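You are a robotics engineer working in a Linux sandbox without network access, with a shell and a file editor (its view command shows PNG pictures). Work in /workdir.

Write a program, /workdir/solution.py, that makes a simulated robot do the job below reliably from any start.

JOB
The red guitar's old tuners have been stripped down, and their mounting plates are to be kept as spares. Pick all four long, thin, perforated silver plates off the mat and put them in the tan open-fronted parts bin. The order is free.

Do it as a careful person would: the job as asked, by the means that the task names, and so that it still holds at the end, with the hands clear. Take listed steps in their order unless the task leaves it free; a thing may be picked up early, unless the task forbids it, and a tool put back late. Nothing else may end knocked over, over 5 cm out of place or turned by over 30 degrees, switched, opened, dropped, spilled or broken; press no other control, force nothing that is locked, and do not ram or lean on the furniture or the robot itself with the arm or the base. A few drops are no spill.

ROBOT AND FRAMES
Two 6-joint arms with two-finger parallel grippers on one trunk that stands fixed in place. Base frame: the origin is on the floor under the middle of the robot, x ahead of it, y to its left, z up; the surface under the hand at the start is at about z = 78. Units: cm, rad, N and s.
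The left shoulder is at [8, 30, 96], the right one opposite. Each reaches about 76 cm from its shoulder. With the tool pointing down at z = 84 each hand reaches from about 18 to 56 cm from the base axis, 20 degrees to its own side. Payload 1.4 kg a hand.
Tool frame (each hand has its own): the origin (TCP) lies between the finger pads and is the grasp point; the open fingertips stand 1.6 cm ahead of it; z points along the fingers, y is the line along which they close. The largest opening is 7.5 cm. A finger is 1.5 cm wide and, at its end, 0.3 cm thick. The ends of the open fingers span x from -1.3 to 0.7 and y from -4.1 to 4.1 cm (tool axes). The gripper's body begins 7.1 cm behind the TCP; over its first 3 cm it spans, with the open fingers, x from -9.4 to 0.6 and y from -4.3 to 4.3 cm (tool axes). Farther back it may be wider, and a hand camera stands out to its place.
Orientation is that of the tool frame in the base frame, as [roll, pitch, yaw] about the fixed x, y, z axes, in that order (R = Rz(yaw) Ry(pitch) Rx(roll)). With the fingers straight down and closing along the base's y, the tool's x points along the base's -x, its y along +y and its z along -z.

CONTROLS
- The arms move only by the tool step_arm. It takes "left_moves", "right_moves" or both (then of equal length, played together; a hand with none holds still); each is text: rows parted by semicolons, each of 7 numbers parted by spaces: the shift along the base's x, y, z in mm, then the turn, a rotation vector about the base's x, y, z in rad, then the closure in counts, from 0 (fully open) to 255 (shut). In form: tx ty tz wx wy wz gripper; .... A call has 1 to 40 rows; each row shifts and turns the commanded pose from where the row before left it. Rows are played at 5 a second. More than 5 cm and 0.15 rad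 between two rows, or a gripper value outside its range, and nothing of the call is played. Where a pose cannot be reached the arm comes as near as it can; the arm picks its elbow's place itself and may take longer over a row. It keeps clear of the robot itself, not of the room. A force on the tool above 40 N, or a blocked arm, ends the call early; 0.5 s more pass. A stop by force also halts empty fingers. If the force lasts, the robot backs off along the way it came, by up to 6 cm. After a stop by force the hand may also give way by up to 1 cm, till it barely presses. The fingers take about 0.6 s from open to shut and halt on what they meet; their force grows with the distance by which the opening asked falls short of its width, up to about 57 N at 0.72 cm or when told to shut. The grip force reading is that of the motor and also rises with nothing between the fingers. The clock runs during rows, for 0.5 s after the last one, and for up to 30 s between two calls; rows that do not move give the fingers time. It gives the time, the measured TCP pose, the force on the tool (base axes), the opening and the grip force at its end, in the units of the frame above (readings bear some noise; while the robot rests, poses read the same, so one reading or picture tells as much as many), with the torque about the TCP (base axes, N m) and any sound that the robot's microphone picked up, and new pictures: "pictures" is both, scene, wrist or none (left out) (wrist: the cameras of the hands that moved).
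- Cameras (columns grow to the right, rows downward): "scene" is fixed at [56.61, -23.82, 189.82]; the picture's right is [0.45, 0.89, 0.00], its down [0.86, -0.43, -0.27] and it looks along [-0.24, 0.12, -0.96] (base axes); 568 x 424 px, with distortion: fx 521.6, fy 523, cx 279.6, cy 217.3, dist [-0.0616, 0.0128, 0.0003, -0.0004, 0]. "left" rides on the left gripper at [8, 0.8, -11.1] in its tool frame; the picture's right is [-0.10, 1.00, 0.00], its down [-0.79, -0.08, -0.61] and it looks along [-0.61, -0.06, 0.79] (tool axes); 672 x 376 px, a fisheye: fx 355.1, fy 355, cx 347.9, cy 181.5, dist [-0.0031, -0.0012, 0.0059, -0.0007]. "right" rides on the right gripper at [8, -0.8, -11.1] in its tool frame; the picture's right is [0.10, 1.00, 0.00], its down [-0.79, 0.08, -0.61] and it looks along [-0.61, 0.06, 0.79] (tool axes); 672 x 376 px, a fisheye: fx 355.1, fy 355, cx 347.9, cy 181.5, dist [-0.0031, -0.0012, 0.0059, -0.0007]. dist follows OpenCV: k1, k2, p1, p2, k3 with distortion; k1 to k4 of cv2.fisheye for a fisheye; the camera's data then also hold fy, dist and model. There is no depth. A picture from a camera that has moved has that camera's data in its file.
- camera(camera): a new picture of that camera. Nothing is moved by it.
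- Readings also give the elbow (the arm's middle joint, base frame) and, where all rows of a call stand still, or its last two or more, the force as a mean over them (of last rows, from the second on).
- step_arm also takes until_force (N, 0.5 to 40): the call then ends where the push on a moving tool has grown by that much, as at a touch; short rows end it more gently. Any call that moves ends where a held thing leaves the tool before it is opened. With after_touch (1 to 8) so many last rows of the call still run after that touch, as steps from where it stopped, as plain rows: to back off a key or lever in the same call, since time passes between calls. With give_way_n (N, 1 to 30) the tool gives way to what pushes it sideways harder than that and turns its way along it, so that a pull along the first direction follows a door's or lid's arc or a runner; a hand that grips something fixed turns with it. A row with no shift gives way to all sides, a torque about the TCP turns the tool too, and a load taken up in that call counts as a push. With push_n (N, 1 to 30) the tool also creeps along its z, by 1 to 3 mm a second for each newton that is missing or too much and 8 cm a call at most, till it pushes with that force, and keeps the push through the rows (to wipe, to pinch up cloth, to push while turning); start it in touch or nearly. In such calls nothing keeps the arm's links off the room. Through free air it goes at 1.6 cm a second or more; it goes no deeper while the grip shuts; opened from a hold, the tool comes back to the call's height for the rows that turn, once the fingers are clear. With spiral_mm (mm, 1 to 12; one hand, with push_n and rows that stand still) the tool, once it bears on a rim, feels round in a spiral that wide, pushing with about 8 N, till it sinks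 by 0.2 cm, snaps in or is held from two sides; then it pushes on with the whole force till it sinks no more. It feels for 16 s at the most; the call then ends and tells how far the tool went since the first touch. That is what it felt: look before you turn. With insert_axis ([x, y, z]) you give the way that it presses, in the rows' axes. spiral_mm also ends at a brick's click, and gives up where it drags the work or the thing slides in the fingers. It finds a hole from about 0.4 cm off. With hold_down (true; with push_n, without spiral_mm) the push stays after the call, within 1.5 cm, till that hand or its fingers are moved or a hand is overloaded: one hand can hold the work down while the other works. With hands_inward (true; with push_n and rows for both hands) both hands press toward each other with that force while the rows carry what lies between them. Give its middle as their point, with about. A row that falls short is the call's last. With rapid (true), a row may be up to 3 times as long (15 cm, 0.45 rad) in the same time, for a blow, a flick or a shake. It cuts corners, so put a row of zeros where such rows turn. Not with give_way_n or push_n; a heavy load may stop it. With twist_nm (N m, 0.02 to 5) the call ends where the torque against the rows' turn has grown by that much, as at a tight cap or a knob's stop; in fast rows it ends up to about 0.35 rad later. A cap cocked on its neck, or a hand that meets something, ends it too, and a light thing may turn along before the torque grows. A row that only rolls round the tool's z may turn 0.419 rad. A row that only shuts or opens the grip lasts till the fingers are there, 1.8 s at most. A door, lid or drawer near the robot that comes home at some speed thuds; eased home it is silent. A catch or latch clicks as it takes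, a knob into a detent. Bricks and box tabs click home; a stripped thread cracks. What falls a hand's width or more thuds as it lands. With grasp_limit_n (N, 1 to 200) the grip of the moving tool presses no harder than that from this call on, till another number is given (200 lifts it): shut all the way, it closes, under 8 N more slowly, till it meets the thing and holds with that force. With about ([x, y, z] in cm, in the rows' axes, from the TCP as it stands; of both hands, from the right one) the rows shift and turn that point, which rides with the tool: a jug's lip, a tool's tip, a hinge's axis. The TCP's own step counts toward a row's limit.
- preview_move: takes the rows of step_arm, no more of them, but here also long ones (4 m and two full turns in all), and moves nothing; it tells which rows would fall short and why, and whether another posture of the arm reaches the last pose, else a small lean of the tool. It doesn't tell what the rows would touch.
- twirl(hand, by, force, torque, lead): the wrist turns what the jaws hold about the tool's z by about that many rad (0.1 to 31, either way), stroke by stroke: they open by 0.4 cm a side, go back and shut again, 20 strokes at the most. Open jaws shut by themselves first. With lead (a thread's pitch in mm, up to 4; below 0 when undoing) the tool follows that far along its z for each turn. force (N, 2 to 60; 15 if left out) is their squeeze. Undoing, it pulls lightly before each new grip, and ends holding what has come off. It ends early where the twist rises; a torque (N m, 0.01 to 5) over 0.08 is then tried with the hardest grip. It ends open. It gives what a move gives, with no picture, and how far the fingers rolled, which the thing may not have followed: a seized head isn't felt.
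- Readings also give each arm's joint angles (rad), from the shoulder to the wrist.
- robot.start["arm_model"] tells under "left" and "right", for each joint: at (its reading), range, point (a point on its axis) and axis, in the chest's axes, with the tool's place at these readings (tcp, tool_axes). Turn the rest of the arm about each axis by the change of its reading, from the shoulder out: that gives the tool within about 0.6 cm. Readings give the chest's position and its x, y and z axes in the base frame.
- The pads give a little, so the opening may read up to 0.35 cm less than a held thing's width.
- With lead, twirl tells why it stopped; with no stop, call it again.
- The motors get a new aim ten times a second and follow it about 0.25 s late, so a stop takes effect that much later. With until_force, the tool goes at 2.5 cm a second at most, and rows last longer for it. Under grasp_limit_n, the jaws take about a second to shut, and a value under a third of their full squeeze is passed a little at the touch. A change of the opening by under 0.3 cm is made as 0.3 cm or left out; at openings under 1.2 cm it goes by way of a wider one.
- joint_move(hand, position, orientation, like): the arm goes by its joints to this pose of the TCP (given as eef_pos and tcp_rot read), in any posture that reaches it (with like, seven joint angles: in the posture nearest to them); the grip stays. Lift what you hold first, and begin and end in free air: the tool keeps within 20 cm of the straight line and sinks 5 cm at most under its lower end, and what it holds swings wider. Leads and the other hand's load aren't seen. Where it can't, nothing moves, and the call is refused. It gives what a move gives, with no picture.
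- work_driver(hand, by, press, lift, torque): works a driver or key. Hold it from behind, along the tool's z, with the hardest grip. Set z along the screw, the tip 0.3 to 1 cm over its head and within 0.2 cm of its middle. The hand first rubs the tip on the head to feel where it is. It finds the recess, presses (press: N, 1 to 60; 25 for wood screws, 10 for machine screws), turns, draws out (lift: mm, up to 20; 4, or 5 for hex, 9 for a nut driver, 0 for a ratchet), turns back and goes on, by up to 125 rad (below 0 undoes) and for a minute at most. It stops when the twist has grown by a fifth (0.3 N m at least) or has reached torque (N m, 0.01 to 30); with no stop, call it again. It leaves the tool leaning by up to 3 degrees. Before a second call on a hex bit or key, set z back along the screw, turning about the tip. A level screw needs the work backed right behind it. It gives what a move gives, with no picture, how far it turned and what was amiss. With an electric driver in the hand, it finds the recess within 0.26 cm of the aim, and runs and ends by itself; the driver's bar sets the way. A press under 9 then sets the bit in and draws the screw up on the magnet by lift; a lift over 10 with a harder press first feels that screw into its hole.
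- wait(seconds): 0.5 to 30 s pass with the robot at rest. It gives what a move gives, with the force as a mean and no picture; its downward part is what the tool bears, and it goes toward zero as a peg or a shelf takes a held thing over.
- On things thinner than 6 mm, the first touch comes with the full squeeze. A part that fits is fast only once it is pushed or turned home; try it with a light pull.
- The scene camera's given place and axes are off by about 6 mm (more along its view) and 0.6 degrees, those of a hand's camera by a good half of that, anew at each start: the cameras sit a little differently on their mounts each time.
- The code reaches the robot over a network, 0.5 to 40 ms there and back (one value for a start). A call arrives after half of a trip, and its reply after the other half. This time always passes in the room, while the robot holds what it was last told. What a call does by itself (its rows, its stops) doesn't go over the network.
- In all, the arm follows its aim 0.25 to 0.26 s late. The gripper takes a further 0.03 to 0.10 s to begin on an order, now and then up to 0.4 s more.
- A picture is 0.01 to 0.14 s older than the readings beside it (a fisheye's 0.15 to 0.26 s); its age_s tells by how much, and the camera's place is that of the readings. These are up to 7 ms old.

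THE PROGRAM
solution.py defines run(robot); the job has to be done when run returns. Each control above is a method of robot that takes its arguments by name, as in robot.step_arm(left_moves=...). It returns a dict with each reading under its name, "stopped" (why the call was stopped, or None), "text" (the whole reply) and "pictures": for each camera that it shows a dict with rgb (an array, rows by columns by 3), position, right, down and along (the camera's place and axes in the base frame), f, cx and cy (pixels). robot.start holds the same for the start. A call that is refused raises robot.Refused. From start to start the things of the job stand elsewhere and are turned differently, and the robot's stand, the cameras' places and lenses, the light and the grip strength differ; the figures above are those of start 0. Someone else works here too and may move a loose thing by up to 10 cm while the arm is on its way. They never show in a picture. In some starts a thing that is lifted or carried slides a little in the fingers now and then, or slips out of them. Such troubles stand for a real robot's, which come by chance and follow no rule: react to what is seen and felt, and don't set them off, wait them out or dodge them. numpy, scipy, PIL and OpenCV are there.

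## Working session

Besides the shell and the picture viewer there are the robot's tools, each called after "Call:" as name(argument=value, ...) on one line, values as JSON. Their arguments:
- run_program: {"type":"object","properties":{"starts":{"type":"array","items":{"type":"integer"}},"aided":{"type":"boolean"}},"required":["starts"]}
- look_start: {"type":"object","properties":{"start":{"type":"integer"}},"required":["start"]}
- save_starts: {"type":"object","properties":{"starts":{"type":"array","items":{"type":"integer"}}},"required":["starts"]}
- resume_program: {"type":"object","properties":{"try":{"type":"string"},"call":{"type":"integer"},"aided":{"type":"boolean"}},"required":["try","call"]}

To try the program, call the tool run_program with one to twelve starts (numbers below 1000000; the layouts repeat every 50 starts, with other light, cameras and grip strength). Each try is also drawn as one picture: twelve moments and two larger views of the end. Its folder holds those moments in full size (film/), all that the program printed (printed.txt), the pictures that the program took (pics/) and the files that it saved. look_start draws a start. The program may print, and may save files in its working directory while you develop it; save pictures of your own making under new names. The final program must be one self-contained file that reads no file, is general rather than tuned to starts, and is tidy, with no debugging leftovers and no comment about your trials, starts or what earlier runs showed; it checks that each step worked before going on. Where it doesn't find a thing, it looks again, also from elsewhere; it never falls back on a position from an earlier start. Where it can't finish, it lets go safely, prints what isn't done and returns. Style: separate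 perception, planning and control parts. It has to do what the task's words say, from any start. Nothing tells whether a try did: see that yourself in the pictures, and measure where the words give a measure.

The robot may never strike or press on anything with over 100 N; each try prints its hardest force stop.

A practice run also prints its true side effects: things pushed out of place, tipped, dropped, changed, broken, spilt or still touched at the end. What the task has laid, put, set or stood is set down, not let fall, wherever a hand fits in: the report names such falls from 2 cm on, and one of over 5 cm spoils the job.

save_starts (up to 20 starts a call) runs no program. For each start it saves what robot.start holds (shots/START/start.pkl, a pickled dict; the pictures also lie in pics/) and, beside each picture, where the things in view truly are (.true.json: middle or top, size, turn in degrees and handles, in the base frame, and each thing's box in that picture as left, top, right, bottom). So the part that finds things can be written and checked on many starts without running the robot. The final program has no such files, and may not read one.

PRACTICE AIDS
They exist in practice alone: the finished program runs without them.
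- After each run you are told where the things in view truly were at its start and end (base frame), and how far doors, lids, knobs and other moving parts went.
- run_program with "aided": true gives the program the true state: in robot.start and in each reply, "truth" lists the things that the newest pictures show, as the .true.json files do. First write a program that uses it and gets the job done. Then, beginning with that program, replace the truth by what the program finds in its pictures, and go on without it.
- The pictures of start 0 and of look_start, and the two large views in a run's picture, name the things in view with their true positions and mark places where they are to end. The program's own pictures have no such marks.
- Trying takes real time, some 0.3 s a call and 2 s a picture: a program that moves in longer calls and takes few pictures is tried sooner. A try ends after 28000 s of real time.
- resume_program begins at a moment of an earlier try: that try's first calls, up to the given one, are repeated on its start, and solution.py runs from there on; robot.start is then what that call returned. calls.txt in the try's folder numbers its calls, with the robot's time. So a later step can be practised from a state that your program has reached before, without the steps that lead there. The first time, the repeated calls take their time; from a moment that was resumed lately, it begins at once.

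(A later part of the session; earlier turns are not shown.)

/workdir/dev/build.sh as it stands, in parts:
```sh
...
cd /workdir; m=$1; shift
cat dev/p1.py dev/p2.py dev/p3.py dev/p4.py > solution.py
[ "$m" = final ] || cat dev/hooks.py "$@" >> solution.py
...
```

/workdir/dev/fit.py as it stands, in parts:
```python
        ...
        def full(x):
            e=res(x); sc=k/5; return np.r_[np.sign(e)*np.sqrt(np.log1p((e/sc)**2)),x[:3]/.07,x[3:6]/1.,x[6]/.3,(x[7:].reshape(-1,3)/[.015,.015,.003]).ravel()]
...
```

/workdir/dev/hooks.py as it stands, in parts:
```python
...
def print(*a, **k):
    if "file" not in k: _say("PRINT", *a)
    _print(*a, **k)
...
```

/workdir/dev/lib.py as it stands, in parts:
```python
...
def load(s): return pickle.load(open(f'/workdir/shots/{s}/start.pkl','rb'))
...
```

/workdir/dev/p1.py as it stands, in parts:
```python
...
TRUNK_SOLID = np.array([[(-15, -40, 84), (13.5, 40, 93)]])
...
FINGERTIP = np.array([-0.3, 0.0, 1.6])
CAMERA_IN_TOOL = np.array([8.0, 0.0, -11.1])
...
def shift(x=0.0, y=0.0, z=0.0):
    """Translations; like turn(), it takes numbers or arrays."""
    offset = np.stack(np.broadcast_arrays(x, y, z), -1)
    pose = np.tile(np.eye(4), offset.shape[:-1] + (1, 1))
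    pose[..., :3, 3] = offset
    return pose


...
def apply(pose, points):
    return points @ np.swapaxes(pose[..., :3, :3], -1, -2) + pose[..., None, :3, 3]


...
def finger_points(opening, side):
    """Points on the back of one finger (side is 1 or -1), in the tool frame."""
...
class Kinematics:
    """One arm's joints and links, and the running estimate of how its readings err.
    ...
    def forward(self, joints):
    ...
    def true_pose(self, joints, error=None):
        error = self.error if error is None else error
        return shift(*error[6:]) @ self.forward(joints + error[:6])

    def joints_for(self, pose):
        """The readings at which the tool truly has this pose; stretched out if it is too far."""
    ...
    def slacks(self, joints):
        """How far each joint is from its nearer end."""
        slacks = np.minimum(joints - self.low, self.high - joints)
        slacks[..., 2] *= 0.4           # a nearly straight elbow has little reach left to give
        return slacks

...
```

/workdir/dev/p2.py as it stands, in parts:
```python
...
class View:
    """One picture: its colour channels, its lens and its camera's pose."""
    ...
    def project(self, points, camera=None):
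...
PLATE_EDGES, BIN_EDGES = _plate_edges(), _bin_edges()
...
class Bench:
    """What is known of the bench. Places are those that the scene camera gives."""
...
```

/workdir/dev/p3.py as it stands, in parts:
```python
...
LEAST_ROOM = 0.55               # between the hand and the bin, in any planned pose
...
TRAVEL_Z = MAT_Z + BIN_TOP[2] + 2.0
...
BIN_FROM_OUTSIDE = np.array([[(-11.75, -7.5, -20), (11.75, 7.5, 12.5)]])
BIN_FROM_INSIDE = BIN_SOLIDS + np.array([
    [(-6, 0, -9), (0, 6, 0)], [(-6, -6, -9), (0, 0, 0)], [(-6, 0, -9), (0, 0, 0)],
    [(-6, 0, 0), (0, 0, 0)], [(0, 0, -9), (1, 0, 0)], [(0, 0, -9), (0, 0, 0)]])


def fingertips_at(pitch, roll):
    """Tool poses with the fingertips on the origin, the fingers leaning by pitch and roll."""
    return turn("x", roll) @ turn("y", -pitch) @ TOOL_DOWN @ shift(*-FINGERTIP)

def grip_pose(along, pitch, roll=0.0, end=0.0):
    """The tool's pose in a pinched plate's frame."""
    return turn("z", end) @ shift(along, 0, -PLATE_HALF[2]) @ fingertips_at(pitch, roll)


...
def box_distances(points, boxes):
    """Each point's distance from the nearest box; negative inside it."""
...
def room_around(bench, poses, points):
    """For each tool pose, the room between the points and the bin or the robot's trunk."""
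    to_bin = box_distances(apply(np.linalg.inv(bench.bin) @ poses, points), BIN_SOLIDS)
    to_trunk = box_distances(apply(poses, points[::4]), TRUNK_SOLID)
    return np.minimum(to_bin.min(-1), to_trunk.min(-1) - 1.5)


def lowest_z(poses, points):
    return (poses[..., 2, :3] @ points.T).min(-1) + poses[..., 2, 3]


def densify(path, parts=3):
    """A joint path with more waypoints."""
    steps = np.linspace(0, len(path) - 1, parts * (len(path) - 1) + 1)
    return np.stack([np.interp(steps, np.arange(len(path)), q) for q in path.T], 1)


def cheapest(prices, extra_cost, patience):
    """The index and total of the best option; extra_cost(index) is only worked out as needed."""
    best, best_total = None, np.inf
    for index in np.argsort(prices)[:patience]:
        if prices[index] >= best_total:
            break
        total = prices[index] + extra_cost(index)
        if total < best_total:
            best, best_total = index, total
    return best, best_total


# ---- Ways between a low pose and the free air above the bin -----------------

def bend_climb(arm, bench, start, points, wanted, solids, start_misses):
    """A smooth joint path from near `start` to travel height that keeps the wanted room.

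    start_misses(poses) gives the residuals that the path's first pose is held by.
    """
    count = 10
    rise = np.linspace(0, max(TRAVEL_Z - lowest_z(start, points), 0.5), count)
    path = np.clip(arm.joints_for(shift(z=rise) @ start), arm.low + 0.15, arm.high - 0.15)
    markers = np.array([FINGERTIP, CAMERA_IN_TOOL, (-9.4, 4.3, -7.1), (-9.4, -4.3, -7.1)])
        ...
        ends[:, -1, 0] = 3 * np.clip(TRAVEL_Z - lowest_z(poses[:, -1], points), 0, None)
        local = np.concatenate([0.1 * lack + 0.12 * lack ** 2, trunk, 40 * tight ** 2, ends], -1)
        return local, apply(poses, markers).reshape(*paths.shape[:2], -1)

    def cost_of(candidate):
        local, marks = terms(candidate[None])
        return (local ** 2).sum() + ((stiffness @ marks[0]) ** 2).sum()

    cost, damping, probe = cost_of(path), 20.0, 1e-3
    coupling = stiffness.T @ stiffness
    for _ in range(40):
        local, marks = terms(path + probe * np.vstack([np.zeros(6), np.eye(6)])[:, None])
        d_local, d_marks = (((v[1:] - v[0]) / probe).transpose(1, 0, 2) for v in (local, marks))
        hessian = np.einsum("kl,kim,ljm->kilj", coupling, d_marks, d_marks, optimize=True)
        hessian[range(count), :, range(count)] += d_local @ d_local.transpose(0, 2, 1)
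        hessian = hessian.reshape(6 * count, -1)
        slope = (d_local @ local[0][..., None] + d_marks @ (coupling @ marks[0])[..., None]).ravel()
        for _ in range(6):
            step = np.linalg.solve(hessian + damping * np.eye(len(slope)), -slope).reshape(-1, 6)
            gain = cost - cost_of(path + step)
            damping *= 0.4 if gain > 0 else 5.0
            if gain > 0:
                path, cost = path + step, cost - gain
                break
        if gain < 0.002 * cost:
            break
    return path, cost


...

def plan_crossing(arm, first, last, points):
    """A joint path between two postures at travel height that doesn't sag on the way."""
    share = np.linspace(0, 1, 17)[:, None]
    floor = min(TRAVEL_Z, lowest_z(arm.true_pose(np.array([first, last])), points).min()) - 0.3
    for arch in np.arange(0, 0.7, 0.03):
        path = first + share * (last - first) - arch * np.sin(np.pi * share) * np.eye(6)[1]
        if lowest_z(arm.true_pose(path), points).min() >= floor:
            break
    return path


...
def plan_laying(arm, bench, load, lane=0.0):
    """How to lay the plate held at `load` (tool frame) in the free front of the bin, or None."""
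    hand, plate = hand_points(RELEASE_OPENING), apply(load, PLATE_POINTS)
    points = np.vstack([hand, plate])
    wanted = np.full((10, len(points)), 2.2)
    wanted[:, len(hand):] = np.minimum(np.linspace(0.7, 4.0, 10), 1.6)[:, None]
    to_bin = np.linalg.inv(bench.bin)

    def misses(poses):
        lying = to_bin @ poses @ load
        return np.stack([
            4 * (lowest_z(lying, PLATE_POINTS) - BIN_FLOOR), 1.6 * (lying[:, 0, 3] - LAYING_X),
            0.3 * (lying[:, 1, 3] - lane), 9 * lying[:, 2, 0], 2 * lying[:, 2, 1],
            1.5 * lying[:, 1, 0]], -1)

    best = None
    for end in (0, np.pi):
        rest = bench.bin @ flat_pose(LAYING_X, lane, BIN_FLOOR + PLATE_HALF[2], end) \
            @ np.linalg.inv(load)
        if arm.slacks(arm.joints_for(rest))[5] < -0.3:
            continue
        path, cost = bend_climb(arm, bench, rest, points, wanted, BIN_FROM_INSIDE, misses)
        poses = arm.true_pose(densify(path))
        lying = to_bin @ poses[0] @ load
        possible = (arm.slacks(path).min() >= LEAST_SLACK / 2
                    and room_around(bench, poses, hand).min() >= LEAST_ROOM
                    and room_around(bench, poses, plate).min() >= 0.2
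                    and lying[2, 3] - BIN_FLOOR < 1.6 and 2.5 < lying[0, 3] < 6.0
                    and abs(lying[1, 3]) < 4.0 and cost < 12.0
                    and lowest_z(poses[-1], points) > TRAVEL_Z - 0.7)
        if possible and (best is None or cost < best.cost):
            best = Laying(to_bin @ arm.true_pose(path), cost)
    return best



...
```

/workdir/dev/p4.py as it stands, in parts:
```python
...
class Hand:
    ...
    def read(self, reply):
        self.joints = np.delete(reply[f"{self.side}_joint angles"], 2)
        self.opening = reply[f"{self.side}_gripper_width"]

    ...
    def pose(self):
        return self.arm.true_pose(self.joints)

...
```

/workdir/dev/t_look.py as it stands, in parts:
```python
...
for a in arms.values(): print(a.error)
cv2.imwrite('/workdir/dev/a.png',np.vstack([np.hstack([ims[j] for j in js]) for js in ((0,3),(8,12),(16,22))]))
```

```bash
cd /workdir && sed -n '126,132p' runs/009_start5/calls.txt | cut -c1-420; cat > dev/t_lay.py <<'E'
import pickle, sys, numpy as np
src = "".join(open(f"/workdir/dev/p{k}.py").read() for k in (1,2,3))
exec(src)
np.set_printoptions(precision=2, suppress=True, linewidth=200)
run, lay = sys.argv[1], int(sys.argv[2])
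L = pickle.load(open(f"/workdir/runs/{run}/looks.pkl","rb"))
start = pickle.load(open(f"/workdir/shots/{lay%50}/start.pkl","rb"))
print(Kinematics(start,"right").low, Kinematics(start,"right").high)
for i,l in enumerate(L):
    if l["load"] is None: continue
    arm = Kinematics(start, l["side"]); arm.error = l["error"]
    bench = Bench(l["bin"], [], None, None, None)
    g = np.linalg.inv(l["load"])
    out=[]
    for lane in (-1.3,0,1.3):
        r = plan_laying(arm, bench, l["load"], lane); out.append(r and round(r.cost,1))
    print(i, l["side"], "along %.1f pitch %.0f"%(apply(g,FINGERTIP[None])[0,0], np.degrees(np.arctan2(-g[2,0],-g[2,2]))), out)
E
python3 dev/t_lay.py 009_start6 6
```

```text
126 273.7 s step_arm
127 274.4 s step_arm
128 275.6 s step_arm
129 276.7 s step_arm
130 279.5 s step_arm
131 286.6 s step_arm
132 286.7 s camera
[-2.58 -1.54  0.5  -1.54  0.03 -2.06] [3.02 2.06 3.05 1.54 3.11 2.06]
5 right along -1.9 pitch 16 [np.float64(1.5), np.float64(0.9), None]
9 right along 0.1 pitch 34 [np.float64(1.3), None, None]
16 right along 2.0 pitch 33 [np.float64(1.2), None, None]
20 right along 1.9 pitch 33 [np.float64(1.0), None, None]
24 right along 0.2 pitch 33 [np.float64(1.2), None, None]
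28 right along -0.0 pitch 34 [None, np.float64(0.9), None]
32 left along 1.8 pitch 33 [np.float64(2.8), np.float64(1.8), np.float64(1.6)]
36 left along 0.0 pitch -8 [np.float64(2.1), np.float64(3.1), None]
40 right along 1.8 pitch 41 [np.float64(1.0), np.float64(0.8), np.float64(0.8)]
44 right along 0.3 pitch 34 [np.float64(1.3), np.float64(0.8), None]
48 right along 0.1 pitch 34 [np.float64(1.2), None, None]
52 right along 0.2 pitch 41 [np.float64(1.8), np.float64(1.6), None]
```

```bash
cd /workdir && cat > dev/t_lay2.py <<'E'
import pickle, sys, numpy as np
src = "".join(open(f"/workdir/dev/p{k}.py").read() for k in (1,2,3))
src = src.replace("        if possible and (best is None", "        print('   end %.0f'%end, 'cost %.1f'%cost, 'slack', arm.slacks(path).min(0), 'room %.2f %.2f'%(room_around(bench, poses, hand).min(), room_around(bench, poses, plate).min()), lying[:3,3], 'top %.1f'%(lowest_z(poses[-1], points)-TRAVEL_Z), 'q0', arm.joints_for(rest), path[0])\n        if possible and (best is None")
src = src.replace("        if gain < 0.002 * cost:\n", "        if gain < 0.002 * cost:\n            print('     stop', _, gain, damping)\n")
exec(src)
np.set_printoptions(precision=2, suppress=True, linewidth=220)
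run, lay = sys.argv[1], int(sys.argv[2])
L = pickle.load(open(f"/workdir/runs/{run}/looks.pkl","rb"))
start = pickle.load(open(f"/workdir/shots/{lay%50}/start.pkl","rb"))
for i in map(int, sys.argv[3:]):
    l = L[i]
    arm = Kinematics(start, l["side"]); arm.error = l["error"]
    bench = Bench(l["bin"], [], None, None, None)
    for lane in (-1.3,0,1.3):
        print(i, lane); plan_laying(arm, bench, l["load"], lane)
E
python3 dev/t_lay2.py 009_start6 6 9 28
```

```text
9 -1.3
     stop 5 -192.49455678286336 26.21440000000002
   end 0 cost 185.1 slack [2.47 0.9  0.09 0.33 0.69 0.13] room -0.38 -0.39 [ 8.18 -2.45  2.3 ] top 0.2 q0 [0.61 1.44 0.26 1.87 2.04 2.19] [0.17 0.9  1.5  0.29 0.72 0.34]
     stop 3 0.002343070157376559 65.53600000000004
   end 3 cost 1.3 slack [2.62 0.93 0.13 0.25 0.55 0.61] room 1.55 0.51 [ 4.19 -0.18  0.86] top -0.0 q0 [ 0.39  1.1   0.91  0.99  1.   -1.19] [ 0.4   1.13  0.83  1.    1.03 -1.16]
9 0
     stop 5 -0.0038531210544121564 536870.9120000005
   end 0 cost 48.5 slack [2.51 1.13 0.18 0.28 0.72 0.15] room -0.38 -0.40 [ 6.19 -0.89  2.27] top -0.0 q0 [0.6  1.45 0.26 1.86 2.04 2.18] [0.2  0.93 1.51 0.14 0.75 0.53]
     stop 5 -1.2591694612741016 8000.000000000001
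   end 3 cost 11.1 slack [2.62 0.94 0.11 0.33 0.95 0.56] room 1.15 -0.30 [4.18 0.3  0.9 ] top 0.2 q0 [ 0.39  1.19  0.73  1.08  1.   -1.2 ] [ 0.4   1.11  0.87  0.96  1.05 -1.16]
9 1.3
     stop 1 0.1476105687121958 0.10485760000000006
   end 0 cost 261.2 slack [2.44 0.82 0.05 0.31 0.83 0.14] room -0.38 -0.39 [9.94 2.89 2.92] top -2.6 q0 [0.59 1.45 0.26 1.85 2.04 2.17] [0.15 0.88 1.55 0.05 0.93 0.74]
     stop 4 0.00023737348879748765 26.843545600000027
   end 3 cost 4.0 slack [2.62 0.96 0.16 0.45 0.93 0.72] room 1.45 -0.24 [4.33 1.14 0.99] top -0.0 q0 [ 0.38  1.34  0.42  1.24  1.   -1.21] [ 0.4   1.1   0.89  0.91  1.08 -1.14]
28 -1.3
     stop 4 0.052884989544132566 703.6874417766405
   end 0 cost 30.7 slack [2.1  1.35 0.26 0.16 0.71 0.13] room 3.20 4.62 [  4.39 -15.76   1.41] top -0.0 q0 [0.62 1.44 0.27 1.86 2.04 2.2 ] [ 0.92  0.51  2.38 -0.29  2.4   1.92]
     stop 5 -4.356318949833774 3200.0000000000005
   end 3 cost 8.9 slack [2.61 0.92 0.12 0.4  0.85 0.72] room 1.21 -0.26 [4.18 0.15 0.91] top 0.3 q0 [ 0.4   1.16  0.79  1.05  1.02 -1.18] [ 0.41  1.14  0.81  0.98  1.07 -1.13]
28 0
     stop 5 -28.688069337592367 0.1342177280000001
   end 0 cost 412.9 slack [2.34 0.82 0.04 0.23 0.81 0.12] room -0.39 -0.39 [ 6.33 -1.04  2.18] top 0.0 q0 [0.6  1.44 0.27 1.85 2.04 2.18] [0.23 0.91 1.51 0.15 0.85 0.53]
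     stop 4 0.0004733546253214982 85.89934592000009
   end 3 cost 0.9 slack [2.55 0.93 0.14 0.6  1.05 0.79] room 1.52 0.50 [4.19 0.6  0.94] top -0.0 q0 [ 0.39  1.28  0.56  1.17  1.01 -1.19] [ 0.41  1.13  0.84  0.93  1.09 -1.13]
28 1.3
     stop 3 0.007052000389379032 140.73748835532825
   end 0 cost 62.0 slack [2.54 1.29 0.18 0.17 0.85 0.38] room 4.17 -0.03 [  4.59 -15.07   1.54] top -0.0 q0 [0.59 1.45 0.27 1.84 2.05 2.17] [ 0.45  0.77  2.61 -1.37  1.27  1.16]
     stop 5 0.0008399872338284986 42.94967296000004
   end 3 cost 2.6 slack [2.6  0.95 0.15 0.52 1.08 0.66] room 1.56 -0.38 [4.28 1.23 1.04] top 0.0 q0 [ 0.38  1.42  0.27  1.32  1.01 -1.2 ] [ 0.41  1.11  0.87  0.88  1.12 -1.12]
```

```bash
cd /workdir && nproc && cat > dev/t_opt.py <<'E'
import pickle, sys, numpy as np, time, glob, os
os.environ["OMP_NUM_THREADS"]="1"
from multiprocessing import Pool
base = "".join(open(f"/workdir/dev/p{k}.py").read() for k in (1,2,3))
def variant(name):
    s = base
    if "T" in name:
        s = s.replace("            gain = cost - cost_of(path + step)\n", "            step /= max(1.0, np.abs(step).max() / 0.12)\n            gain = cost - cost_of(path + step)\n")
    if "D" in name:
        s = s.replace("for _ in range(6):\n            step = np", "for _ in range(9):\n            step = np").replace("damping *= 0.4 if gain > 0 else 5.0", "damping = max(5.0, damping * (0.4 if gain > 0 else 5.0))")
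    if "L" in name:
        s = s.replace("[(0, 0, -9), (1, 0, 0)]", "[(0, 0, -9), (3, 0, 0)]")
    if "W" in name:
        s = s.replace("    cost, damping, probe = cost_of(path), 20.0, 1e-3\n    coupling = stiffness.T @ stiffness\n    for _ in range(40):\n",
          "    cost, damping, probe = cost_of(path), 20.0, 1e-3\n    coupling = stiffness.T @ stiffness\n    full = wanted\n    for it in range(40):\n        wanted = full if it >= 3 else -99\n        cost = cost_of(path)\n").replace("if gain < 0.002 * cost:", "if it >= 3 and gain < 0.002 * cost:")
    g = {}; exec(s, g); return g
names = sys.argv[1:]
G = {n: variant(n) for n in names}
cases = []
rng = np.random.default_rng(0)
for f in sorted(glob.glob("/workdir/runs/00[789]*/looks.pkl")):
    L = pickle.load(open(f,"rb")); lay = int(f.split("start")[1].split("/")[0]) % 50
    for side in ("left","right"):
        l = [l for l in L if l["side"]==side][-1]
        for _ in range(8):
            cases.append((lay, side, l["error"], l["bin"], rng.choice([-3.6,-1.8,0,1.8,3.6])+rng.normal()*.15, np.radians(rng.choice([-8,0,8,16,25,33,40])+rng.normal()), rng.choice([-1.3,1.3])))
starts = {k: pickle.load(open(f"/workdir/shots/{k}/start.pkl","rb")) for k in range(20)}
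def job(c):
    lay, side, err, binp, along, pitch, lane = c; out=[]
    for n in names:
        g = G[n]; arm = g["Kinematics"](starts[lay], side); arm.error = err
        t=time.process_time()
        r = g["plan_laying"](arm, g["Bench"](binp, [], None,None,None), np.linalg.inv(g["grip_pose"](along,pitch)), lane)
        out.append((r.cost if r else np.inf, time.process_time()-t))
    return out
R = np.array(Pool(4).map(job, cases))
best = R[:,:,0].min(1); ok = best < 5
print(len(cases), "solvable", ok.sum())
for k,n in enumerate(names):
    print(n, "none", np.isinf(R[ok,k,0]).sum(), "worse>0.7", (R[ok,k,0]>best[ok]+0.7).sum(), "t %.2f"%R[:,k,1].mean())
E
OMP_NUM_THREADS=1 OPENBLAS_NUM_THREADS=1 python3 dev/t_opt.py 0 D TD TDL TDW TDWL
```

```text
2
288 solvable 198
0 none 39 worse>0.7 44 t 0.05
D none 36 worse>0.7 40 t 0.06
TD none 33 worse>0.7 36 t 0.07
TDL none 32 worse>0.7 40 t 0.07
TDW none 26 worse>0.7 27 t 0.07
TDWL none 14 worse>0.7 19 t 0.07
```

```bash
cd /workdir && python3 - <<'E'
s = open("dev/t_opt.py").read()
s = s.replace('    g = {}; exec(s, g); return g', '''    if "V" in name:
        s = s.replace("        if possible and (best is None", "        LOG.append('   end %.0f cost %.1f slack %.2f room %.2f %.2f at %s top %.1f q0 %s argmin %d'%(end, cost, arm.slacks(path).min(), room_around(bench, poses, hand).min(), room_around(bench, poses, plate).min(), lying[:3,3].round(1), lowest_z(poses[-1], points)-TRAVEL_Z, arm.joints_for(rest).round(1), room_around(bench, poses, plate).argmin()))\\n        if possible and (best is None")
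    g = {"LOG": []}; exec(s, g); return g''')
s += '''
if "V" in names[-1]:
    for i in np.flatnonzero(ok & np.isinf(R[:,-1,0])):
        G[names[-1]]["LOG"].clear(); job(cases[i]); print(cases[i][:2], np.round(cases[i][4:],2), R[i,:,0].round(1)); print("\\n".join(G[names[-1]]["LOG"]))
'''
open("dev/t_opt.py","w").write(s)
E
OMP_NUM_THREADS=1 OPENBLAS_NUM_THREADS=1 python3 dev/t_opt.py 0 TD TDL TDW TDWLV | cut -c1-150
```

```text
288 solvable 198
0 none 39 worse>0.7 44 t 0.05
TD none 33 worse>0.7 36 t 0.07
TDL none 32 worse>0.7 40 t 0.07
TDW none 26 worse>0.7 27 t 0.06
TDWLV none 14 worse>0.7 19 t 0.07
(14, 'left') [-3.68  0.46  1.3 ] [3.6 3.6 3.6 inf inf]
   end 3 cost 3.6 slack 0.29 room 0.83 -0.25 at [3.9 1.8 1.7] top -0.0 q0 [0.9 0.7 1.6 0.6 2.  0.8] argmin 2
(13, 'right') [3.58 0.15 1.3 ] [2.8 2.7 2.7 inf inf]
   end 0 cost 2.9 slack 0.15 room 0.83 0.09 at [4.  1.7 1.5] top -0.0 q0 [0.6 1.4 0.3 1.4 1.7 0.5] argmin 4
(4, 'left') [0.08 0.24 1.3 ] [inf 3.5 3.5 inf inf]
   end 0 cost 3.7 slack 0.08 room 0.41 0.28 at [ 4.4 -1.6  1.1] top -0.0 q0 [0.4 1.4 0.3 1.3 1.6 0.6] argmin 2
(10, 'left') [ 3.66  0.71 -1.3 ] [1.2 1.2 inf 1.2 inf]
   end 3 cost 5.3 slack 0.21 room 1.75 0.04 at [ 5.  -1.   0.9] top -0.0 q0 [0.8 0.9 1.4 0.3 2.  0.5] argmin 0
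(10, 'right') [-1.72  0.69  1.3 ] [3.3 3.3 3.3 3.3 inf]
   end 3 cost 3.4 slack 0.45 room 0.80 -0.19 at [3.9 1.6 1.7] top -0.0 q0 [0.7 0.6 2.  0.  2.  0.6] argmin 2
(11, 'right') [ 3.73  0.71 -1.3 ] [2.  1.4 inf 1.8 inf]
   end 0 cost 5.7 slack 0.07 room 0.47 0.63 at [4.1 2.3 1.5] top -0.0 q0 [0.7 1.5 0.3 1.9 2.1 2.2] argmin 1
   end 3 cost 5.6 slack 0.12 room 1.76 0.10 at [4.9 0.2 1.1] top 0.0 q0 [ 0.5  1.1  0.8  0.9  0.9 -1.1] argmin 0
(12, 'left') [-1.93  0.7  -1.3 ] [inf 3.9 3.9 inf inf]
   end 3 cost 3.9 slack 0.38 room 0.75 -0.21 at [ 3.9 -1.5  1.7] top -0.0 q0 [1.  0.4 2.2 0.1 2.2 0.9] argmin 2
(3, 'right') [-3.58  0.43  1.3 ] [3.1 3.2 3.2 inf inf]
   end 3 cost 3.2 slack 0.26 room 0.82 -0.30 at [3.9 1.7 1.6] top -0.0 q0 [0.9 0.7 1.6 0.6 1.9 0.9] argmin 2
(5, 'left') [0.12 0.15 1.3 ] [5.3 3.1 3.1 inf inf]
   end 0 cost 3.3 slack 0.08 room 0.83 -0.01 at [ 4.2 -1.4  1.3] top -0.1 q0 [0.6 1.4 0.3 1.3 1.7 0.6] argmin 2
(5, 'left') [ 3.42  0.26 -1.3 ] [2.1 2.5 2.5 inf inf]
   end 0 cost 2.5 slack 0.11 room 1.26 -0.13 at [ 4.1 -2.1  1.5] top -0.0 q0 [0.7 1.4 0.3 1.3 1.7 0.6] argmin 2
(5, 'right') [2.01 0.11 1.3 ] [1.8 1.6 1.6 inf inf]
   end 0 cost 1.9 slack 0.13 room 1.11 0.15 at [4.2 1.5 1.3] top -0.0 q0 [0.5 1.4 0.3 1.4 1.6 0.5] argmin 4
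(8, 'left') [-3.68  0.43  1.3 ] [3.3 3.3 3.3 inf inf]
   end 3 cost 3.3 slack 0.33 room 0.85 -0.22 at [3.9 1.7 1.6] top -0.0 q0 [0.8 0.7 1.7 0.6 1.9 1. ] argmin 2
(9, 'left') [-1.88  0.27  1.3 ] [3.1 inf inf inf inf]
   end 0 cost 8.3 slack 0.11 room -0.39 -0.05 at [5.1 0.8 0.6] top -0.0 q0 [0.4 1.  1.  0.9 1.7 0.6] argmin 0
(9, 'left') [ 3.56  0.13 -1.3 ] [4.3 4.2 4.2 inf inf]
   end 0 cost 4.3 slack 0.10 room 1.07 -0.36 at [ 4.  -2.8  1.8] top -0.1 q0 [0.3 1.4 0.3 1.3 1.6 0.5] argmin 2
```

```bash
cd /workdir && python3 - <<'E'
s = open("dev/t_opt.py").read()
s = s.replace("room_around(bench, poses, plate).argmin()))", "room_around(bench, poses, plate).argmin()) + str(apply(to_bin @ poses[:10:3] @ load, np.array([[-5.9,0,0],[5.9,0,0]])).round(1).reshape(4,6)))")
open("dev/t_opt.py","w").write(s)
E
OMP_NUM_THREADS=1 OPENBLAS_NUM_THREADS=1 python3 dev/t_opt.py 0 TDWLV | cut -c1-170 | head -24
```

```text
288 solvable 195
0 none 37 worse>0.7 41 t 0.05
TDWLV none 11 worse>0.7 16 t 0.07
(14, 'left') [-3.68  0.46  1.3 ] [3.6 inf]
   end 3 cost 3.6 slack 0.29 room 0.83 -0.25 at [3.9 1.8 1.7] top -0.0 q0 [0.9 0.7 1.6 0.6 2.  0.8] argmin 2[[ 9.7  0.9  2.5 -1.9  2.8  0.9]
 [ 8.9  0.8  4.3 -2.8  2.1  3.7]
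 [ 8.4  0.7  6.  -3.4  1.4  6. ]
 [ 8.1  0.6  7.5 -3.7  0.9  7.9]]
(13, 'right') [3.58 0.15 1.3 ] [2.8 inf]
   end 0 cost 2.9 slack 0.15 room 0.83 0.09 at [4.  1.7 1.5] top -0.0 q0 [0.6 1.4 0.3 1.4 1.7 0.5] argmin 4[[-1.8  2.4  0.8  9.8  1.   2.2]
 [-2.   1.8  2.6  9.6  0.6  4.1]
 [-2.6  1.2  4.3  9.   0.2  5.8]
 [-3.4  0.5  6.   8.3 -0.4  7.3]]
(10, 'left') [ 3.66  0.71 -1.3 ] [1.2 inf]
   end 3 cost 5.3 slack 0.21 room 1.75 0.04 at [ 5.  -1.   0.9] top -0.0 q0 [0.8 0.9 1.4 0.3 2.  0.5] argmin 0[[10.9 -1.1  0.9 -0.9 -0.8  0.8]
 [10.7 -0.7  3.4 -1.1 -0.4  3.3]
 [10.2 -0.4  5.5 -1.6 -0.1  5.5]
 [ 9.7 -0.2  7.2 -2.1  0.   7.5]]
(10, 'right') [-1.72  0.69  1.3 ] [3.3 inf]
   end 3 cost 3.4 slack 0.45 room 0.80 -0.19 at [3.9 1.6 1.7] top -0.0 q0 [0.7 0.6 2.  0.  2.  0.6] argmin 2[[ 9.7  0.8  2.5 -1.9  2.4  0.9]
 [ 9.   0.6  4.2 -2.7  1.6  3.7]
 [ 8.5  0.4  5.8 -3.3  0.9  6.1]
 [ 8.3  0.2  7.3 -3.5  0.5  8. ]]
(11, 'right') [ 3.73  0.71 -1.3 ] [ 2. inf]
```

```bash
cd /workdir && cp dev/p3.py dev/p3_old.py && python3 - <<'E'
s = open("dev/p3.py").read()
a = s.index("def bend_climb("); b = s.index("def plan_crossing(")
s = s[:a] + '''def room_lacks(bench, poses, points, wanted, solids):
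    """A residual for each point that has less than the wanted room at each tool pose."""
    room = box_distances(apply(np.linalg.inv(bench.bin) @ poses, points), solids)
    lack = np.clip(wanted - room, 0, None)
    return 0.1 * lack + 0.12 * lack ** 2


def smoothest_path(path, terms, rounds):
    """Levenberg-Marquardt steps on a joint path. Gives the path and its cost.

    terms(paths) gives residuals for each waypoint, and marks that are to move smoothly.
    """
    count, probe, damping = len(path), 1e-3, 20.0
    stiffness = np.vstack([0.08 * np.diff(np.eye(count), 1, 0), 0.3 * np.diff(np.eye(count), 2, 0)])
    coupling = stiffness.T @ stiffness

    def cost_of(candidate):
        local, marks = terms(candidate[None])
        return (local ** 2).sum() + ((stiffness @ marks[0]) ** 2).sum()

    cost = cost_of(path)
    for _ in range(rounds):
        local, marks = terms(path + probe * np.vstack([np.zeros(6), np.eye(6)])[:, None])
        d_local, d_marks = (((v[1:] - v[0]) / probe).transpose(1, 0, 2) for v in (local, marks))
        hessian = np.einsum("kl,kim,ljm->kilj", coupling, d_marks, d_marks, optimize=True)
        hessian[range(count), :, range(count)] += d_local @ d_local.transpose(0, 2, 1)
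        hessian = hessian.reshape(6 * count, -1)
        slope = (d_local @ local[0][..., None] + d_marks @ (coupling @ marks[0])[..., None]).ravel()
        for _ in range(9):
            step = np.linalg.solve(hessian + damping * np.eye(len(slope)), -slope).reshape(-1, 6)
            step /= max(1.0, np.abs(step).max() / 0.12)     # no leaps through walls
            gain = cost - cost_of(path + step)
            damping = max(5.0, damping * (0.4 if gain > 0 else 5.0))
            if gain > 0:
                path, cost = path + step, cost - gain
                break
        if gain < 0.002 * cost:
            break
    return path, cost


def bend_climb(arm, start, points, crowding, start_misses):
    """A smooth joint path from near `start` until all points are at travel height, and its cost.

    crowding(poses) gives the residuals that keep the path clear of things, and
    start_misses(poses) those that its first pose is held by.
    """
    rise = np.linspace(0, max(TRAVEL_Z - lowest_z(start, points), 0.5), WAYPOINTS)
    path = np.clip(arm.joints_for(shift(z=rise) @ start), arm.low + 0.15, arm.high - 0.15)

    def terms(paths, caution):
        poses = arm.true_pose(paths)
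        marks = apply(poses, HAND_MARKS)
        trunk = np.clip(3.0 - box_distances(marks, TRUNK_SOLID), 0, None)
        tight = np.clip(0.2 - arm.slacks(paths), 0, None)
        first = start_misses(poses[:, 0])
        ends = np.zeros(paths.shape[:2] + first.shape[-1:])
        ends[:, 0] = first
        ends[:, -1, 0] = 3 * np.clip(TRAVEL_Z - lowest_z(poses[:, -1], points), 0, None)
        local = [caution * crowding(poses), trunk, 40 * tight ** 2, ends]
        return np.concatenate(local, -1), marks.reshape(*paths.shape[:2], -1)

    path, _ = smoothest_path(path, lambda paths: terms(paths, 0.0), 5)
    return smoothest_path(path, lambda paths: terms(paths, 1.0), 40)


def plan_climb(arm, bench, start, points):
    """A joint path from this very pose up to travel height, or None."""
    if lowest_z(start, points) >= TRAVEL_Z - 0.5:
        return arm.joints_for(start[None])
    held_at = apply(start, HAND_MARKS[:3])
    path, _ = bend_climb(
        arm, start, points, lambda poses: room_lacks(bench, poses, points, 2.5, BIN_FROM_OUTSIDE),
        lambda poses: 10 * (apply(poses, HAND_MARKS[:3]) - held_at).reshape(len(poses), -1))
    room = room_around(bench, arm.true_pose(densify(path)), points)
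    clear = room.min() >= min(LEAST_ROOM, room[0]) - 0.2 and arm.slacks(path[1:]).min() > 0.02
    return path if clear else None


''' + s[b:]
s = s.replace('''    wanted = np.full((10, len(points)), 2.2)
    wanted[:, len(hand):] = np.minimum(np.linspace(0.7, 4.0, 10), 1.6)[:, None]
    to_bin = np.linalg.inv(bench.bin)
''', '''    plate_room = np.minimum(np.linspace(0.7, 4.0, WAYPOINTS), 1.6)[:, None]
    to_bin = np.linalg.inv(bench.bin)

    def crowding(poses):
        return np.concatenate([room_lacks(bench, poses, hand, 2.2, BIN_FROM_INSIDE),
                               2 * room_lacks(bench, poses, plate, plate_room, BIN_AS_PIT)], -1)
''').replace("bend_climb(arm, bench, rest, points, wanted, BIN_FROM_INSIDE, misses)", "bend_climb(arm, rest, points, crowding, misses)")
s = s.replace('''    [(-6, 0, 0), (0, 0, 0)], [(0, 0, -9), (1, 0, 0)], [(0, 0, -9), (0, 0, 0)]])
''', '''    [(-6, 0, 0), (0, 0, 0)], [(0, 0, -9), (1, 0, 0)], [(0, 0, -9), (0, 0, 0)]])
BIN_AS_PIT = np.vstack([BIN_FROM_INSIDE, [[(10.95, -13.5, -9), (24, 13.5, 6.6)]]])
HAND_MARKS = np.array([FINGERTIP, CAMERA_IN_TOOL, (-9.4, 4.3, -7.1), (-9.4, -4.3, -7.1)])
WAYPOINTS = 10
''').replace("    return best\n\n\n\ndef laying_cost", "    return best\n\n\ndef laying_cost")
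open("dev/p3.py","w").write(s)
t = open("dev/t_opt.py").read()
t = t.replace('base = "".join(open(f"/workdir/dev/p{k}.py").read() for k in (1,2,3))', 'base = "".join(open(f"/workdir/dev/p{k}.py").read() for k in (1,2,"3_old"))\nnew = "".join(open(f"/workdir/dev/p{k}.py").read() for k in (1,2,3))')
t = t.replace("    s = base\n", "    s = new if 'N' in name else base\n    if '3' in name: s = s.replace('2 * room_lacks', '3 * room_lacks')\n")
open("dev/t_opt.py","w").write(t)
E
OMP_NUM_THREADS=1 OPENBLAS_NUM_THREADS=1 python3 dev/t_opt.py 0 TDW TDWL N3 NV | cut -c1-170 | grep -v '^ \['
```

```text
288 solvable 203
0 none 44 worse>0.7 49 t 0.05
TDW none 31 worse>0.7 32 t 0.07
TDWL none 19 worse>0.7 24 t 0.07
N3 none 1 worse>0.7 1 t 0.07
NV none 3 worse>0.7 3 t 0.07
(3, 'left') [-1.95  0.72 -1.3 ] [inf 4.1 4.1 4.2 inf]
   end 3 cost 4.2 slack 0.40 room 0.71 -0.25 at [ 3.9 -2.   1.8] top -0.0 q0 [ 0.7  0.5  2.2 -0.1  2.   0.5] argmin 2[[ 9.6 -0.9  2.7 -1.8 -3.1  0.9]
(5, 'right') [-1.77  0.32  1.3 ] [inf inf inf 2.8 inf]
   end 0 cost 4.7 slack 0.17 room -0.36 0.31 at [4.7 3.1 0.9] top -0.0 q0 [0.6 0.9 1.2 0.8 1.7 0.6] argmin 0[[-1.   1.6  1.  10.4  4.5  0.9]
(9, 'left') [-1.88  0.27  1.3 ] [3.1 inf inf inf inf]
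   end 0 cost 8.2 slack 0.12 room -0.46 0.03 at [5.  0.4 0.6] top -0.0 q0 [0.4 1.  1.  0.9 1.7 0.6] argmin 0[[-0.9  0.4  0.6 10.9  0.5  0.6]
```

```bash
cd /workdir && sed -i 's/2 \* room_lacks(bench, poses, plate/3 * room_lacks(bench, poses, plate/' dev/p3.py && python3 - <<'E'
import pickle, numpy as np
exec("".join(open(f"/workdir/dev/p{k}.py").read() for k in (1,2,"3_old")))
np.set_printoptions(precision=3, suppress=True, linewidth=200)
L = pickle.load(open("runs/009_start5/looks.pkl","rb")); start = pickle.load(open("shots/5/start.pkl","rb"))
print(np.array(start["arm_model"]["left"]["range"]).T)
l = L[23]; arm = Kinematics(start, "left"); arm.error = L[22]["error"]
b = Bench(l["bin"], [], None,None,None)
r = plan_laying(arm, b, l["load"], 1.3)
print(arm.joints_for(b.bin @ r.way)); arm.error = l["error"]; print(arm.error); print(arm.joints_for(b.bin @ r.way)[:3])
print(arm.joints_for(shift(z=-2.3) @ b.bin @ r.way[0]))
E
grep -n "TEXT" runs/00[789]*/log.txt | cut -c1-250; cat runs/009_start5/printed.txt
```

```text
[[-2.583 -1.536  0.     0.035 -1.536  0.035 -2.059]
 [ 3.019  2.059  0.     3.054  1.536  3.107  2.059]]
[[0.707 1.028 1.058 0.595 1.956 0.571]
 [0.699 0.997 1.047 0.624 1.911 0.582]
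 [0.691 0.973 1.021 0.668 1.872 0.591]
 [0.685 0.954 0.986 0.722 1.848 0.596]
 [0.683 0.935 0.956 0.77  1.846 0.598]
 [0.684 0.914 0.935 0.81  1.86  0.598]
 [0.687 0.894 0.914 0.848 1.88  0.596]
 [0.691 0.874 0.896 0.883 1.9   0.593]
 [0.693 0.852 0.881 0.912 1.916 0.589]
 [0.695 0.83  0.868 0.938 1.928 0.583]]
[-0.005 -0.005 -0.023  0.038 -0.018 -0.008 -0.034  0.777 -0.984]
[[0.705 1.035 1.042 0.591 1.972 0.575]
 [0.696 1.004 1.031 0.62  1.927 0.585]
 [0.689 0.981 1.004 0.665 1.888 0.595]]
[0.705 1.068 1.074 0.527 1.972 0.575]
runs/009_start5/log.txt:72:275.6 #128 TEXT ["left hand out of reach, approached as far as the arm can: row 1 (row 1: the arm can't take that pose from this posture; short by 0.0 cm and 0.052 rad)"]
left hand: the plate has left the fingers
left hand: the plate has left the fingers
left hand, withdrawing: the arm fell short of its aim
All four plates were laid in the bin, and none is left on the mat.
```

```bash
cd /workdir && cat > solution.py <<'E'
def run(robot):
    s = robot.start
    print(s["left_joint angles"], s["left_eef_pos"], s["left_tcp_rot"], s["left_ft_force"])
    for g, dz in ((160, 0), (160, 0), (160, 10), (160, 10), (160, 10)):
        r = robot.step_arm(left_moves=f"0 0 {dz} 0 0 0 {g}; 0 0 0 0 0 0 {g}; 0 0 0 0 0 0 {g}", pictures="wrist")
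        print(r["left_joint angles"], r["left_eef_pos"], r["left_tcp_rot"], r["left_ft_force"], [l[:200] for l in r["text"].split("\n") if "reach" in l])
E
```

```text
(no output)
```

Call:
resume_program(try="009_start5", call=127)

```text
start 5: the program ran to its end; ended at 280 s after 5 calls; force stops 0; side effects: none; picture: runs/010_start5/film.png
truly, at the start (base frame, cm): tuner plate middle [50.6, -18.1, 78.2], turned 81.0 degrees; parts bin middle [44.8, -2.9, 84.2], turned 89.0 degrees; tuner plate middle [42.6, -17.8, 78.2], turned -90.0 degrees; tuner plate middle [41.6, 29.3, 78.2], turned -137.0 degrees; tuner plate middle [43.1, 14.5, 78.2], turned 98.0 degrees; stock tuner key middle [41.2, -6.5, 79.6], turned to 0.0 degrees (shut 0.0, open 360.0); stock tuner key middle [37.7, -6.3, 79.6], turned to 0.0 degrees (shut 0.0, open 360.0); stock tuner middle [41.0, -4.2, 79.5], turned -36.0 degrees; stock tuner middle [36.8, -4.2, 79.5], turned -18.0 degrees; steel parts dish middle [66.0, 27.0, 80.1], turned -90.0 degrees; stock tuner middle [36.9, 1.3, 79.5], turned -9.0 degrees; stock tuner middle [41.1, 1.2, 79.5], turned -27.0 degrees; stock tuner key middle [41.7, -1.0, 79.6], turned to 0.0 degrees (shut 0.0, open 360.0); stock tuner key middle [38.2, -0.7, 79.6], turned to 0.0 degrees (shut 0.0, open 360.0); red guitar low E-string tuning key middle [69.3, -46.4, 85.0], turned to 0.0 degrees (shut 0.0, open 360.0); red guitar A-string tuning key middle [71.5, -43.3, 84.5], turned to 0.0 degrees (shut 0.0, open 360.0)
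truly, at the end (base frame, cm): tuner plate middle [48.6, -1.5, 78.7], turned 2.0 degrees; parts bin middle [44.8, -2.9, 84.2], turned 89.0 degrees; tuner plate middle [48.8, -2.8, 79.1], turned -178.0 degrees; tuner plate middle [48.9, -3.9, 78.6], turned 175.0 degrees; tuner plate middle [48.9, -2.3, 79.3], turned -178.0 degrees; stock tuner key middle [41.7, -1.0, 79.6], turned to 0.1 degrees (shut 0.0, open 360.0); stock tuner middle [41.1, -4.2, 79.5], turned -36.0 degrees; stock tuner middle [41.1, 1.2, 79.5], turned -27.0 degrees; stock tuner key middle [41.3, -6.5, 79.6], turned to 0.1 degrees (shut 0.0, open 360.0); stock tuner post middle [39.9, -3.7, 79.2], turned to 0.0 degrees (shut 0.0, open 360.0); stock tuner post middle [39.9, 1.5, 79.2], turned to 0.0 degrees (shut 0.0, open 360.0); stock tuner key middle [38.2, -0.7, 79.6], turned to 0.1 degrees (shut 0.0, open 360.0); stock tuner middle [36.8, -4.2, 79.5], turned -18.0 degrees; stock tuner key middle [37.7, -6.3, 79.6], turned to 0.1 degrees (shut 0.0, open 360.0); stock tuner middle [36.9, 1.3, 79.5], turned -9.0 degrees; old guitar string middle [80.1, -12.3, 78.1]
truly, parts that move: stock tuner key turns from 0 (shut) to 360 (open) degrees: 0 at the start, 0 to 0.1 on the way, 0.1 at the end; stock tuner key turns from 0 (shut) to 360 (open) degrees: 0 at the start, 0 to 0 on the way, 0 at the end; stock tuner key turns from 0 (shut) to 360 (open) degrees: 0 at the start, 0 to 0.1 on the way, 0.1 at the end; stock tuner key turns from 0 (shut) to 360 (open) degrees: 0 at the start, 0 to 0.1 on the way, 0.1 at the end; red guitar low E-string tuning key turns from 0 (shut) to 360 (open) degrees: 0 at the start, 0 to 0 on the way, 0 at the end; red guitar A-string tuning key turns from 0 (shut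) to 360 (open) degrees: 0 at the start, 0 to 0 on the way, 0 at the end; red guitar D-string tuning key turns from 0 (shut) to 360 (open) degrees: 0 at the start, 0 to 0 on the way, 0 at the end; stock tuner key turns from 0 (shut) to 360 (open) degrees: 0 at the start, 0 to 0.1 on the way, 0.1 at the end
[0.709, 1.014, 0.0, 1.044, 0.583, 1.983, 0.576] [52.16, -3.72, 81.35] [3.102, 0.637, 3.102] [3.0, -1.7, 4.6]
[0.709, 1.012, 0.0, 1.044, 0.583, 1.984, 0.576] [52.22, -3.69, 81.45] [3.102, 0.639, 3.103] [2.7, -1.3, -0.4] ["left hand out of reach, approached as far as the arm can: row 1 (row 1: the arm can't take that pose from this posture; short by 0.0 cm and 0.052 rad)"]
[0.709, 1.012, 0.0, 1.044, 0.583, 1.984, 0.576] [52.21, -3.69, 81.45] [3.102, 0.639, 3.103] [1.4, -1.9, 0.0] []
[0.709, 0.983, 0.0, 1.136, 0.487, 1.99, 0.576] [52.14, -3.58, 80.9] [3.122, 0.667, 3.119] [5.0, -5.2, 2.4] []
[0.709, 0.979, 0.0, 1.136, 0.496, 1.99, 0.576] [52.03, -3.49, 81.01] [3.119, 0.664, 3.115] [2.8, -1.9, -1.1] []
[0.71, 0.97, 0.0, 1.133, 0.543, 1.99, 0.576] [51.39, -2.95, 81.18] [3.091, 0.635, 3.099] [-0.1, -0.2, -2.2] []
```

```bash
cd /workdir
cat > dev/t_held.py <<'E'
import pickle, sys, glob, numpy as np
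exec("".join(open(f"/workdir/dev/p{k}.py").read() for k in (1,2,3)))
ims=[]
for run in sys.argv[1:]:
    L = pickle.load(open(f"/workdir/runs/{run}/looks.pkl","rb")); lay=int(run.split("start")[1])%50
    start = pickle.load(open(f"/workdir/shots/{lay}/start.pkl","rb"))
    for i,l in enumerate(L):
        if l["load"] is None: continue
        arm = Kinematics(start, l["side"]); v = View(l["pictures"][l["side"]])
        im = v.lens["rgb"][:,:,::-1].copy()
        for u in v.project(apply(arm.forward(l["joints"]) @ l["load"] @ shift(z=0.2), PLATE_EDGES[0])):
            cv2.circle(im, tuple(int(round(x)) for x in u), 1, (0,0,255), -1)
        im = im[40:, 240:460]; cv2.putText(im, f"{lay}/{i}", (4,14), 0, 0.5, (0,255,255)); ims.append(im)
while len(ims)%8: ims.append(ims[0]*0)
cv2.imwrite("/workdir/dev/a.png", np.vstack([np.hstack(ims[k:k+8]) for k in range(0,len(ims),8)]))
E
python3 dev/t_held.py 009_start5 009_start6 009_start9 007_start14
```

```text
(no output)
```

View /workdir/dev/a.png

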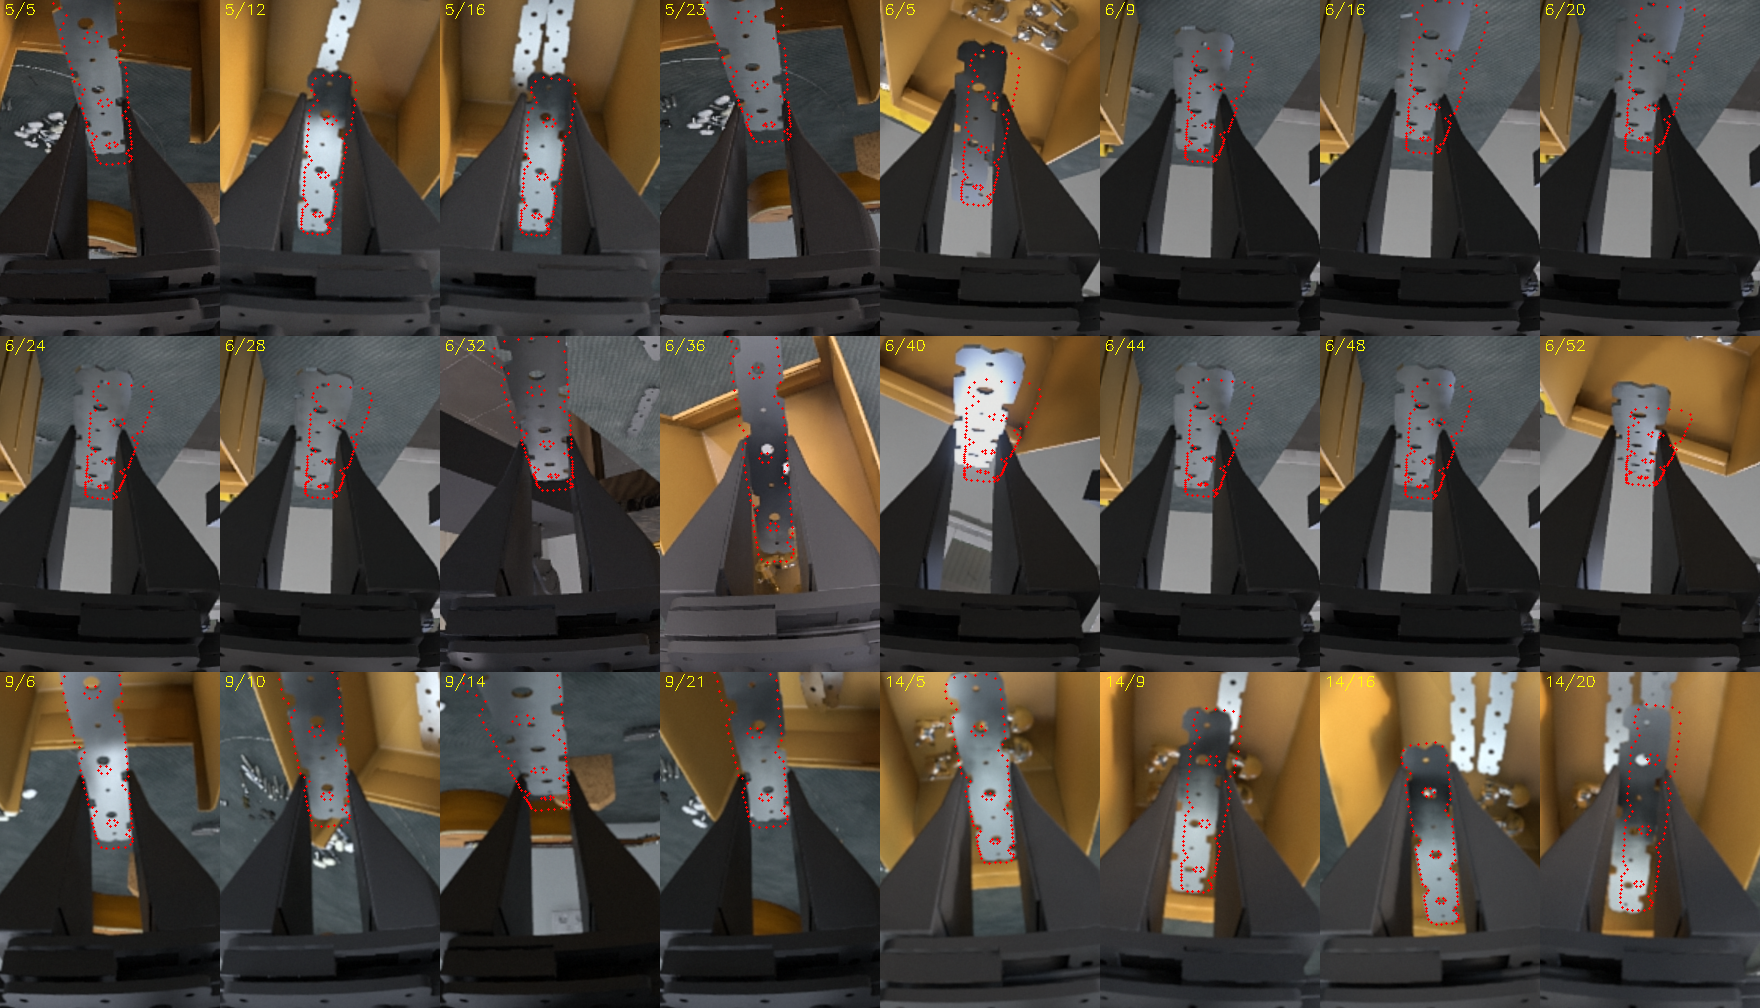

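```bash
cd /workdir && cat > dev/t_fing.py <<'E'
import pickle, sys, glob, numpy as np
exec("".join(open(f"/workdir/dev/p{k}.py").read() for k in (1,2,3)))
ims=[]
for run in sys.argv[1:]:
    L = pickle.load(open(f"/workdir/runs/{run}/looks.pkl","rb")); lay=int(run.split("start")[1])%50
    start = pickle.load(open(f"/workdir/shots/{lay}/start.pkl","rb"))
    for side in ("left","right"):
        ls = [l for l in L if l["side"]==side and l["load"] is None and abs(l["opening"]-3.6)<0.15]
        arm = Kinematics(start, side); vs=[View(l["pictures"][side]) for l in ls]
        im = np.mean([v.lens["rgb"][:,:,::-1] for v in vs],0); im=(255*(im/255)**0.6).astype(np.uint8)
        l=ls[0]; v=vs[0]; print(run, side, len(ls), l["opening"], (np.linalg.inv(arm.forward(l["joints"]))@v.camera)[:3,3].round(2), v.lens["f"], v.lens["cx"], v.lens["cy"])
        im = cv2.resize(im, None, fx=2, fy=2)
        for s in (1,-1):
          for u in v.project(apply(arm.forward(l["joints"]), finger_points(l["opening"], s))):
            cv2.circle(im, tuple(int(round(2*x+.5)) for x in u), 2, (0,0,255), -1)
        ims.append(im[200:660, 380:1020])
cv2.imwrite("/workdir/dev/a.png", np.vstack([np.hstack(ims[k:k+2]) for k in range(0,len(ims),2)]))
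E
python3 dev/t_fing.py 009_start6 009_start9
```

```text
009_start6 left 7 3.6 [  8.19   0.73 -10.97] 355.1 347.9 181.5
009_start6 right 34 3.6 [  8.01  -0.95 -10.98] 355.1 347.9 181.5
009_start9 left 16 3.61 [  8.06   0.86 -11.  ] 355.1 347.9 181.5
009_start9 right 2 3.61 [  8.19  -0.73 -11.1 ] 355.1 347.9 181.5
```

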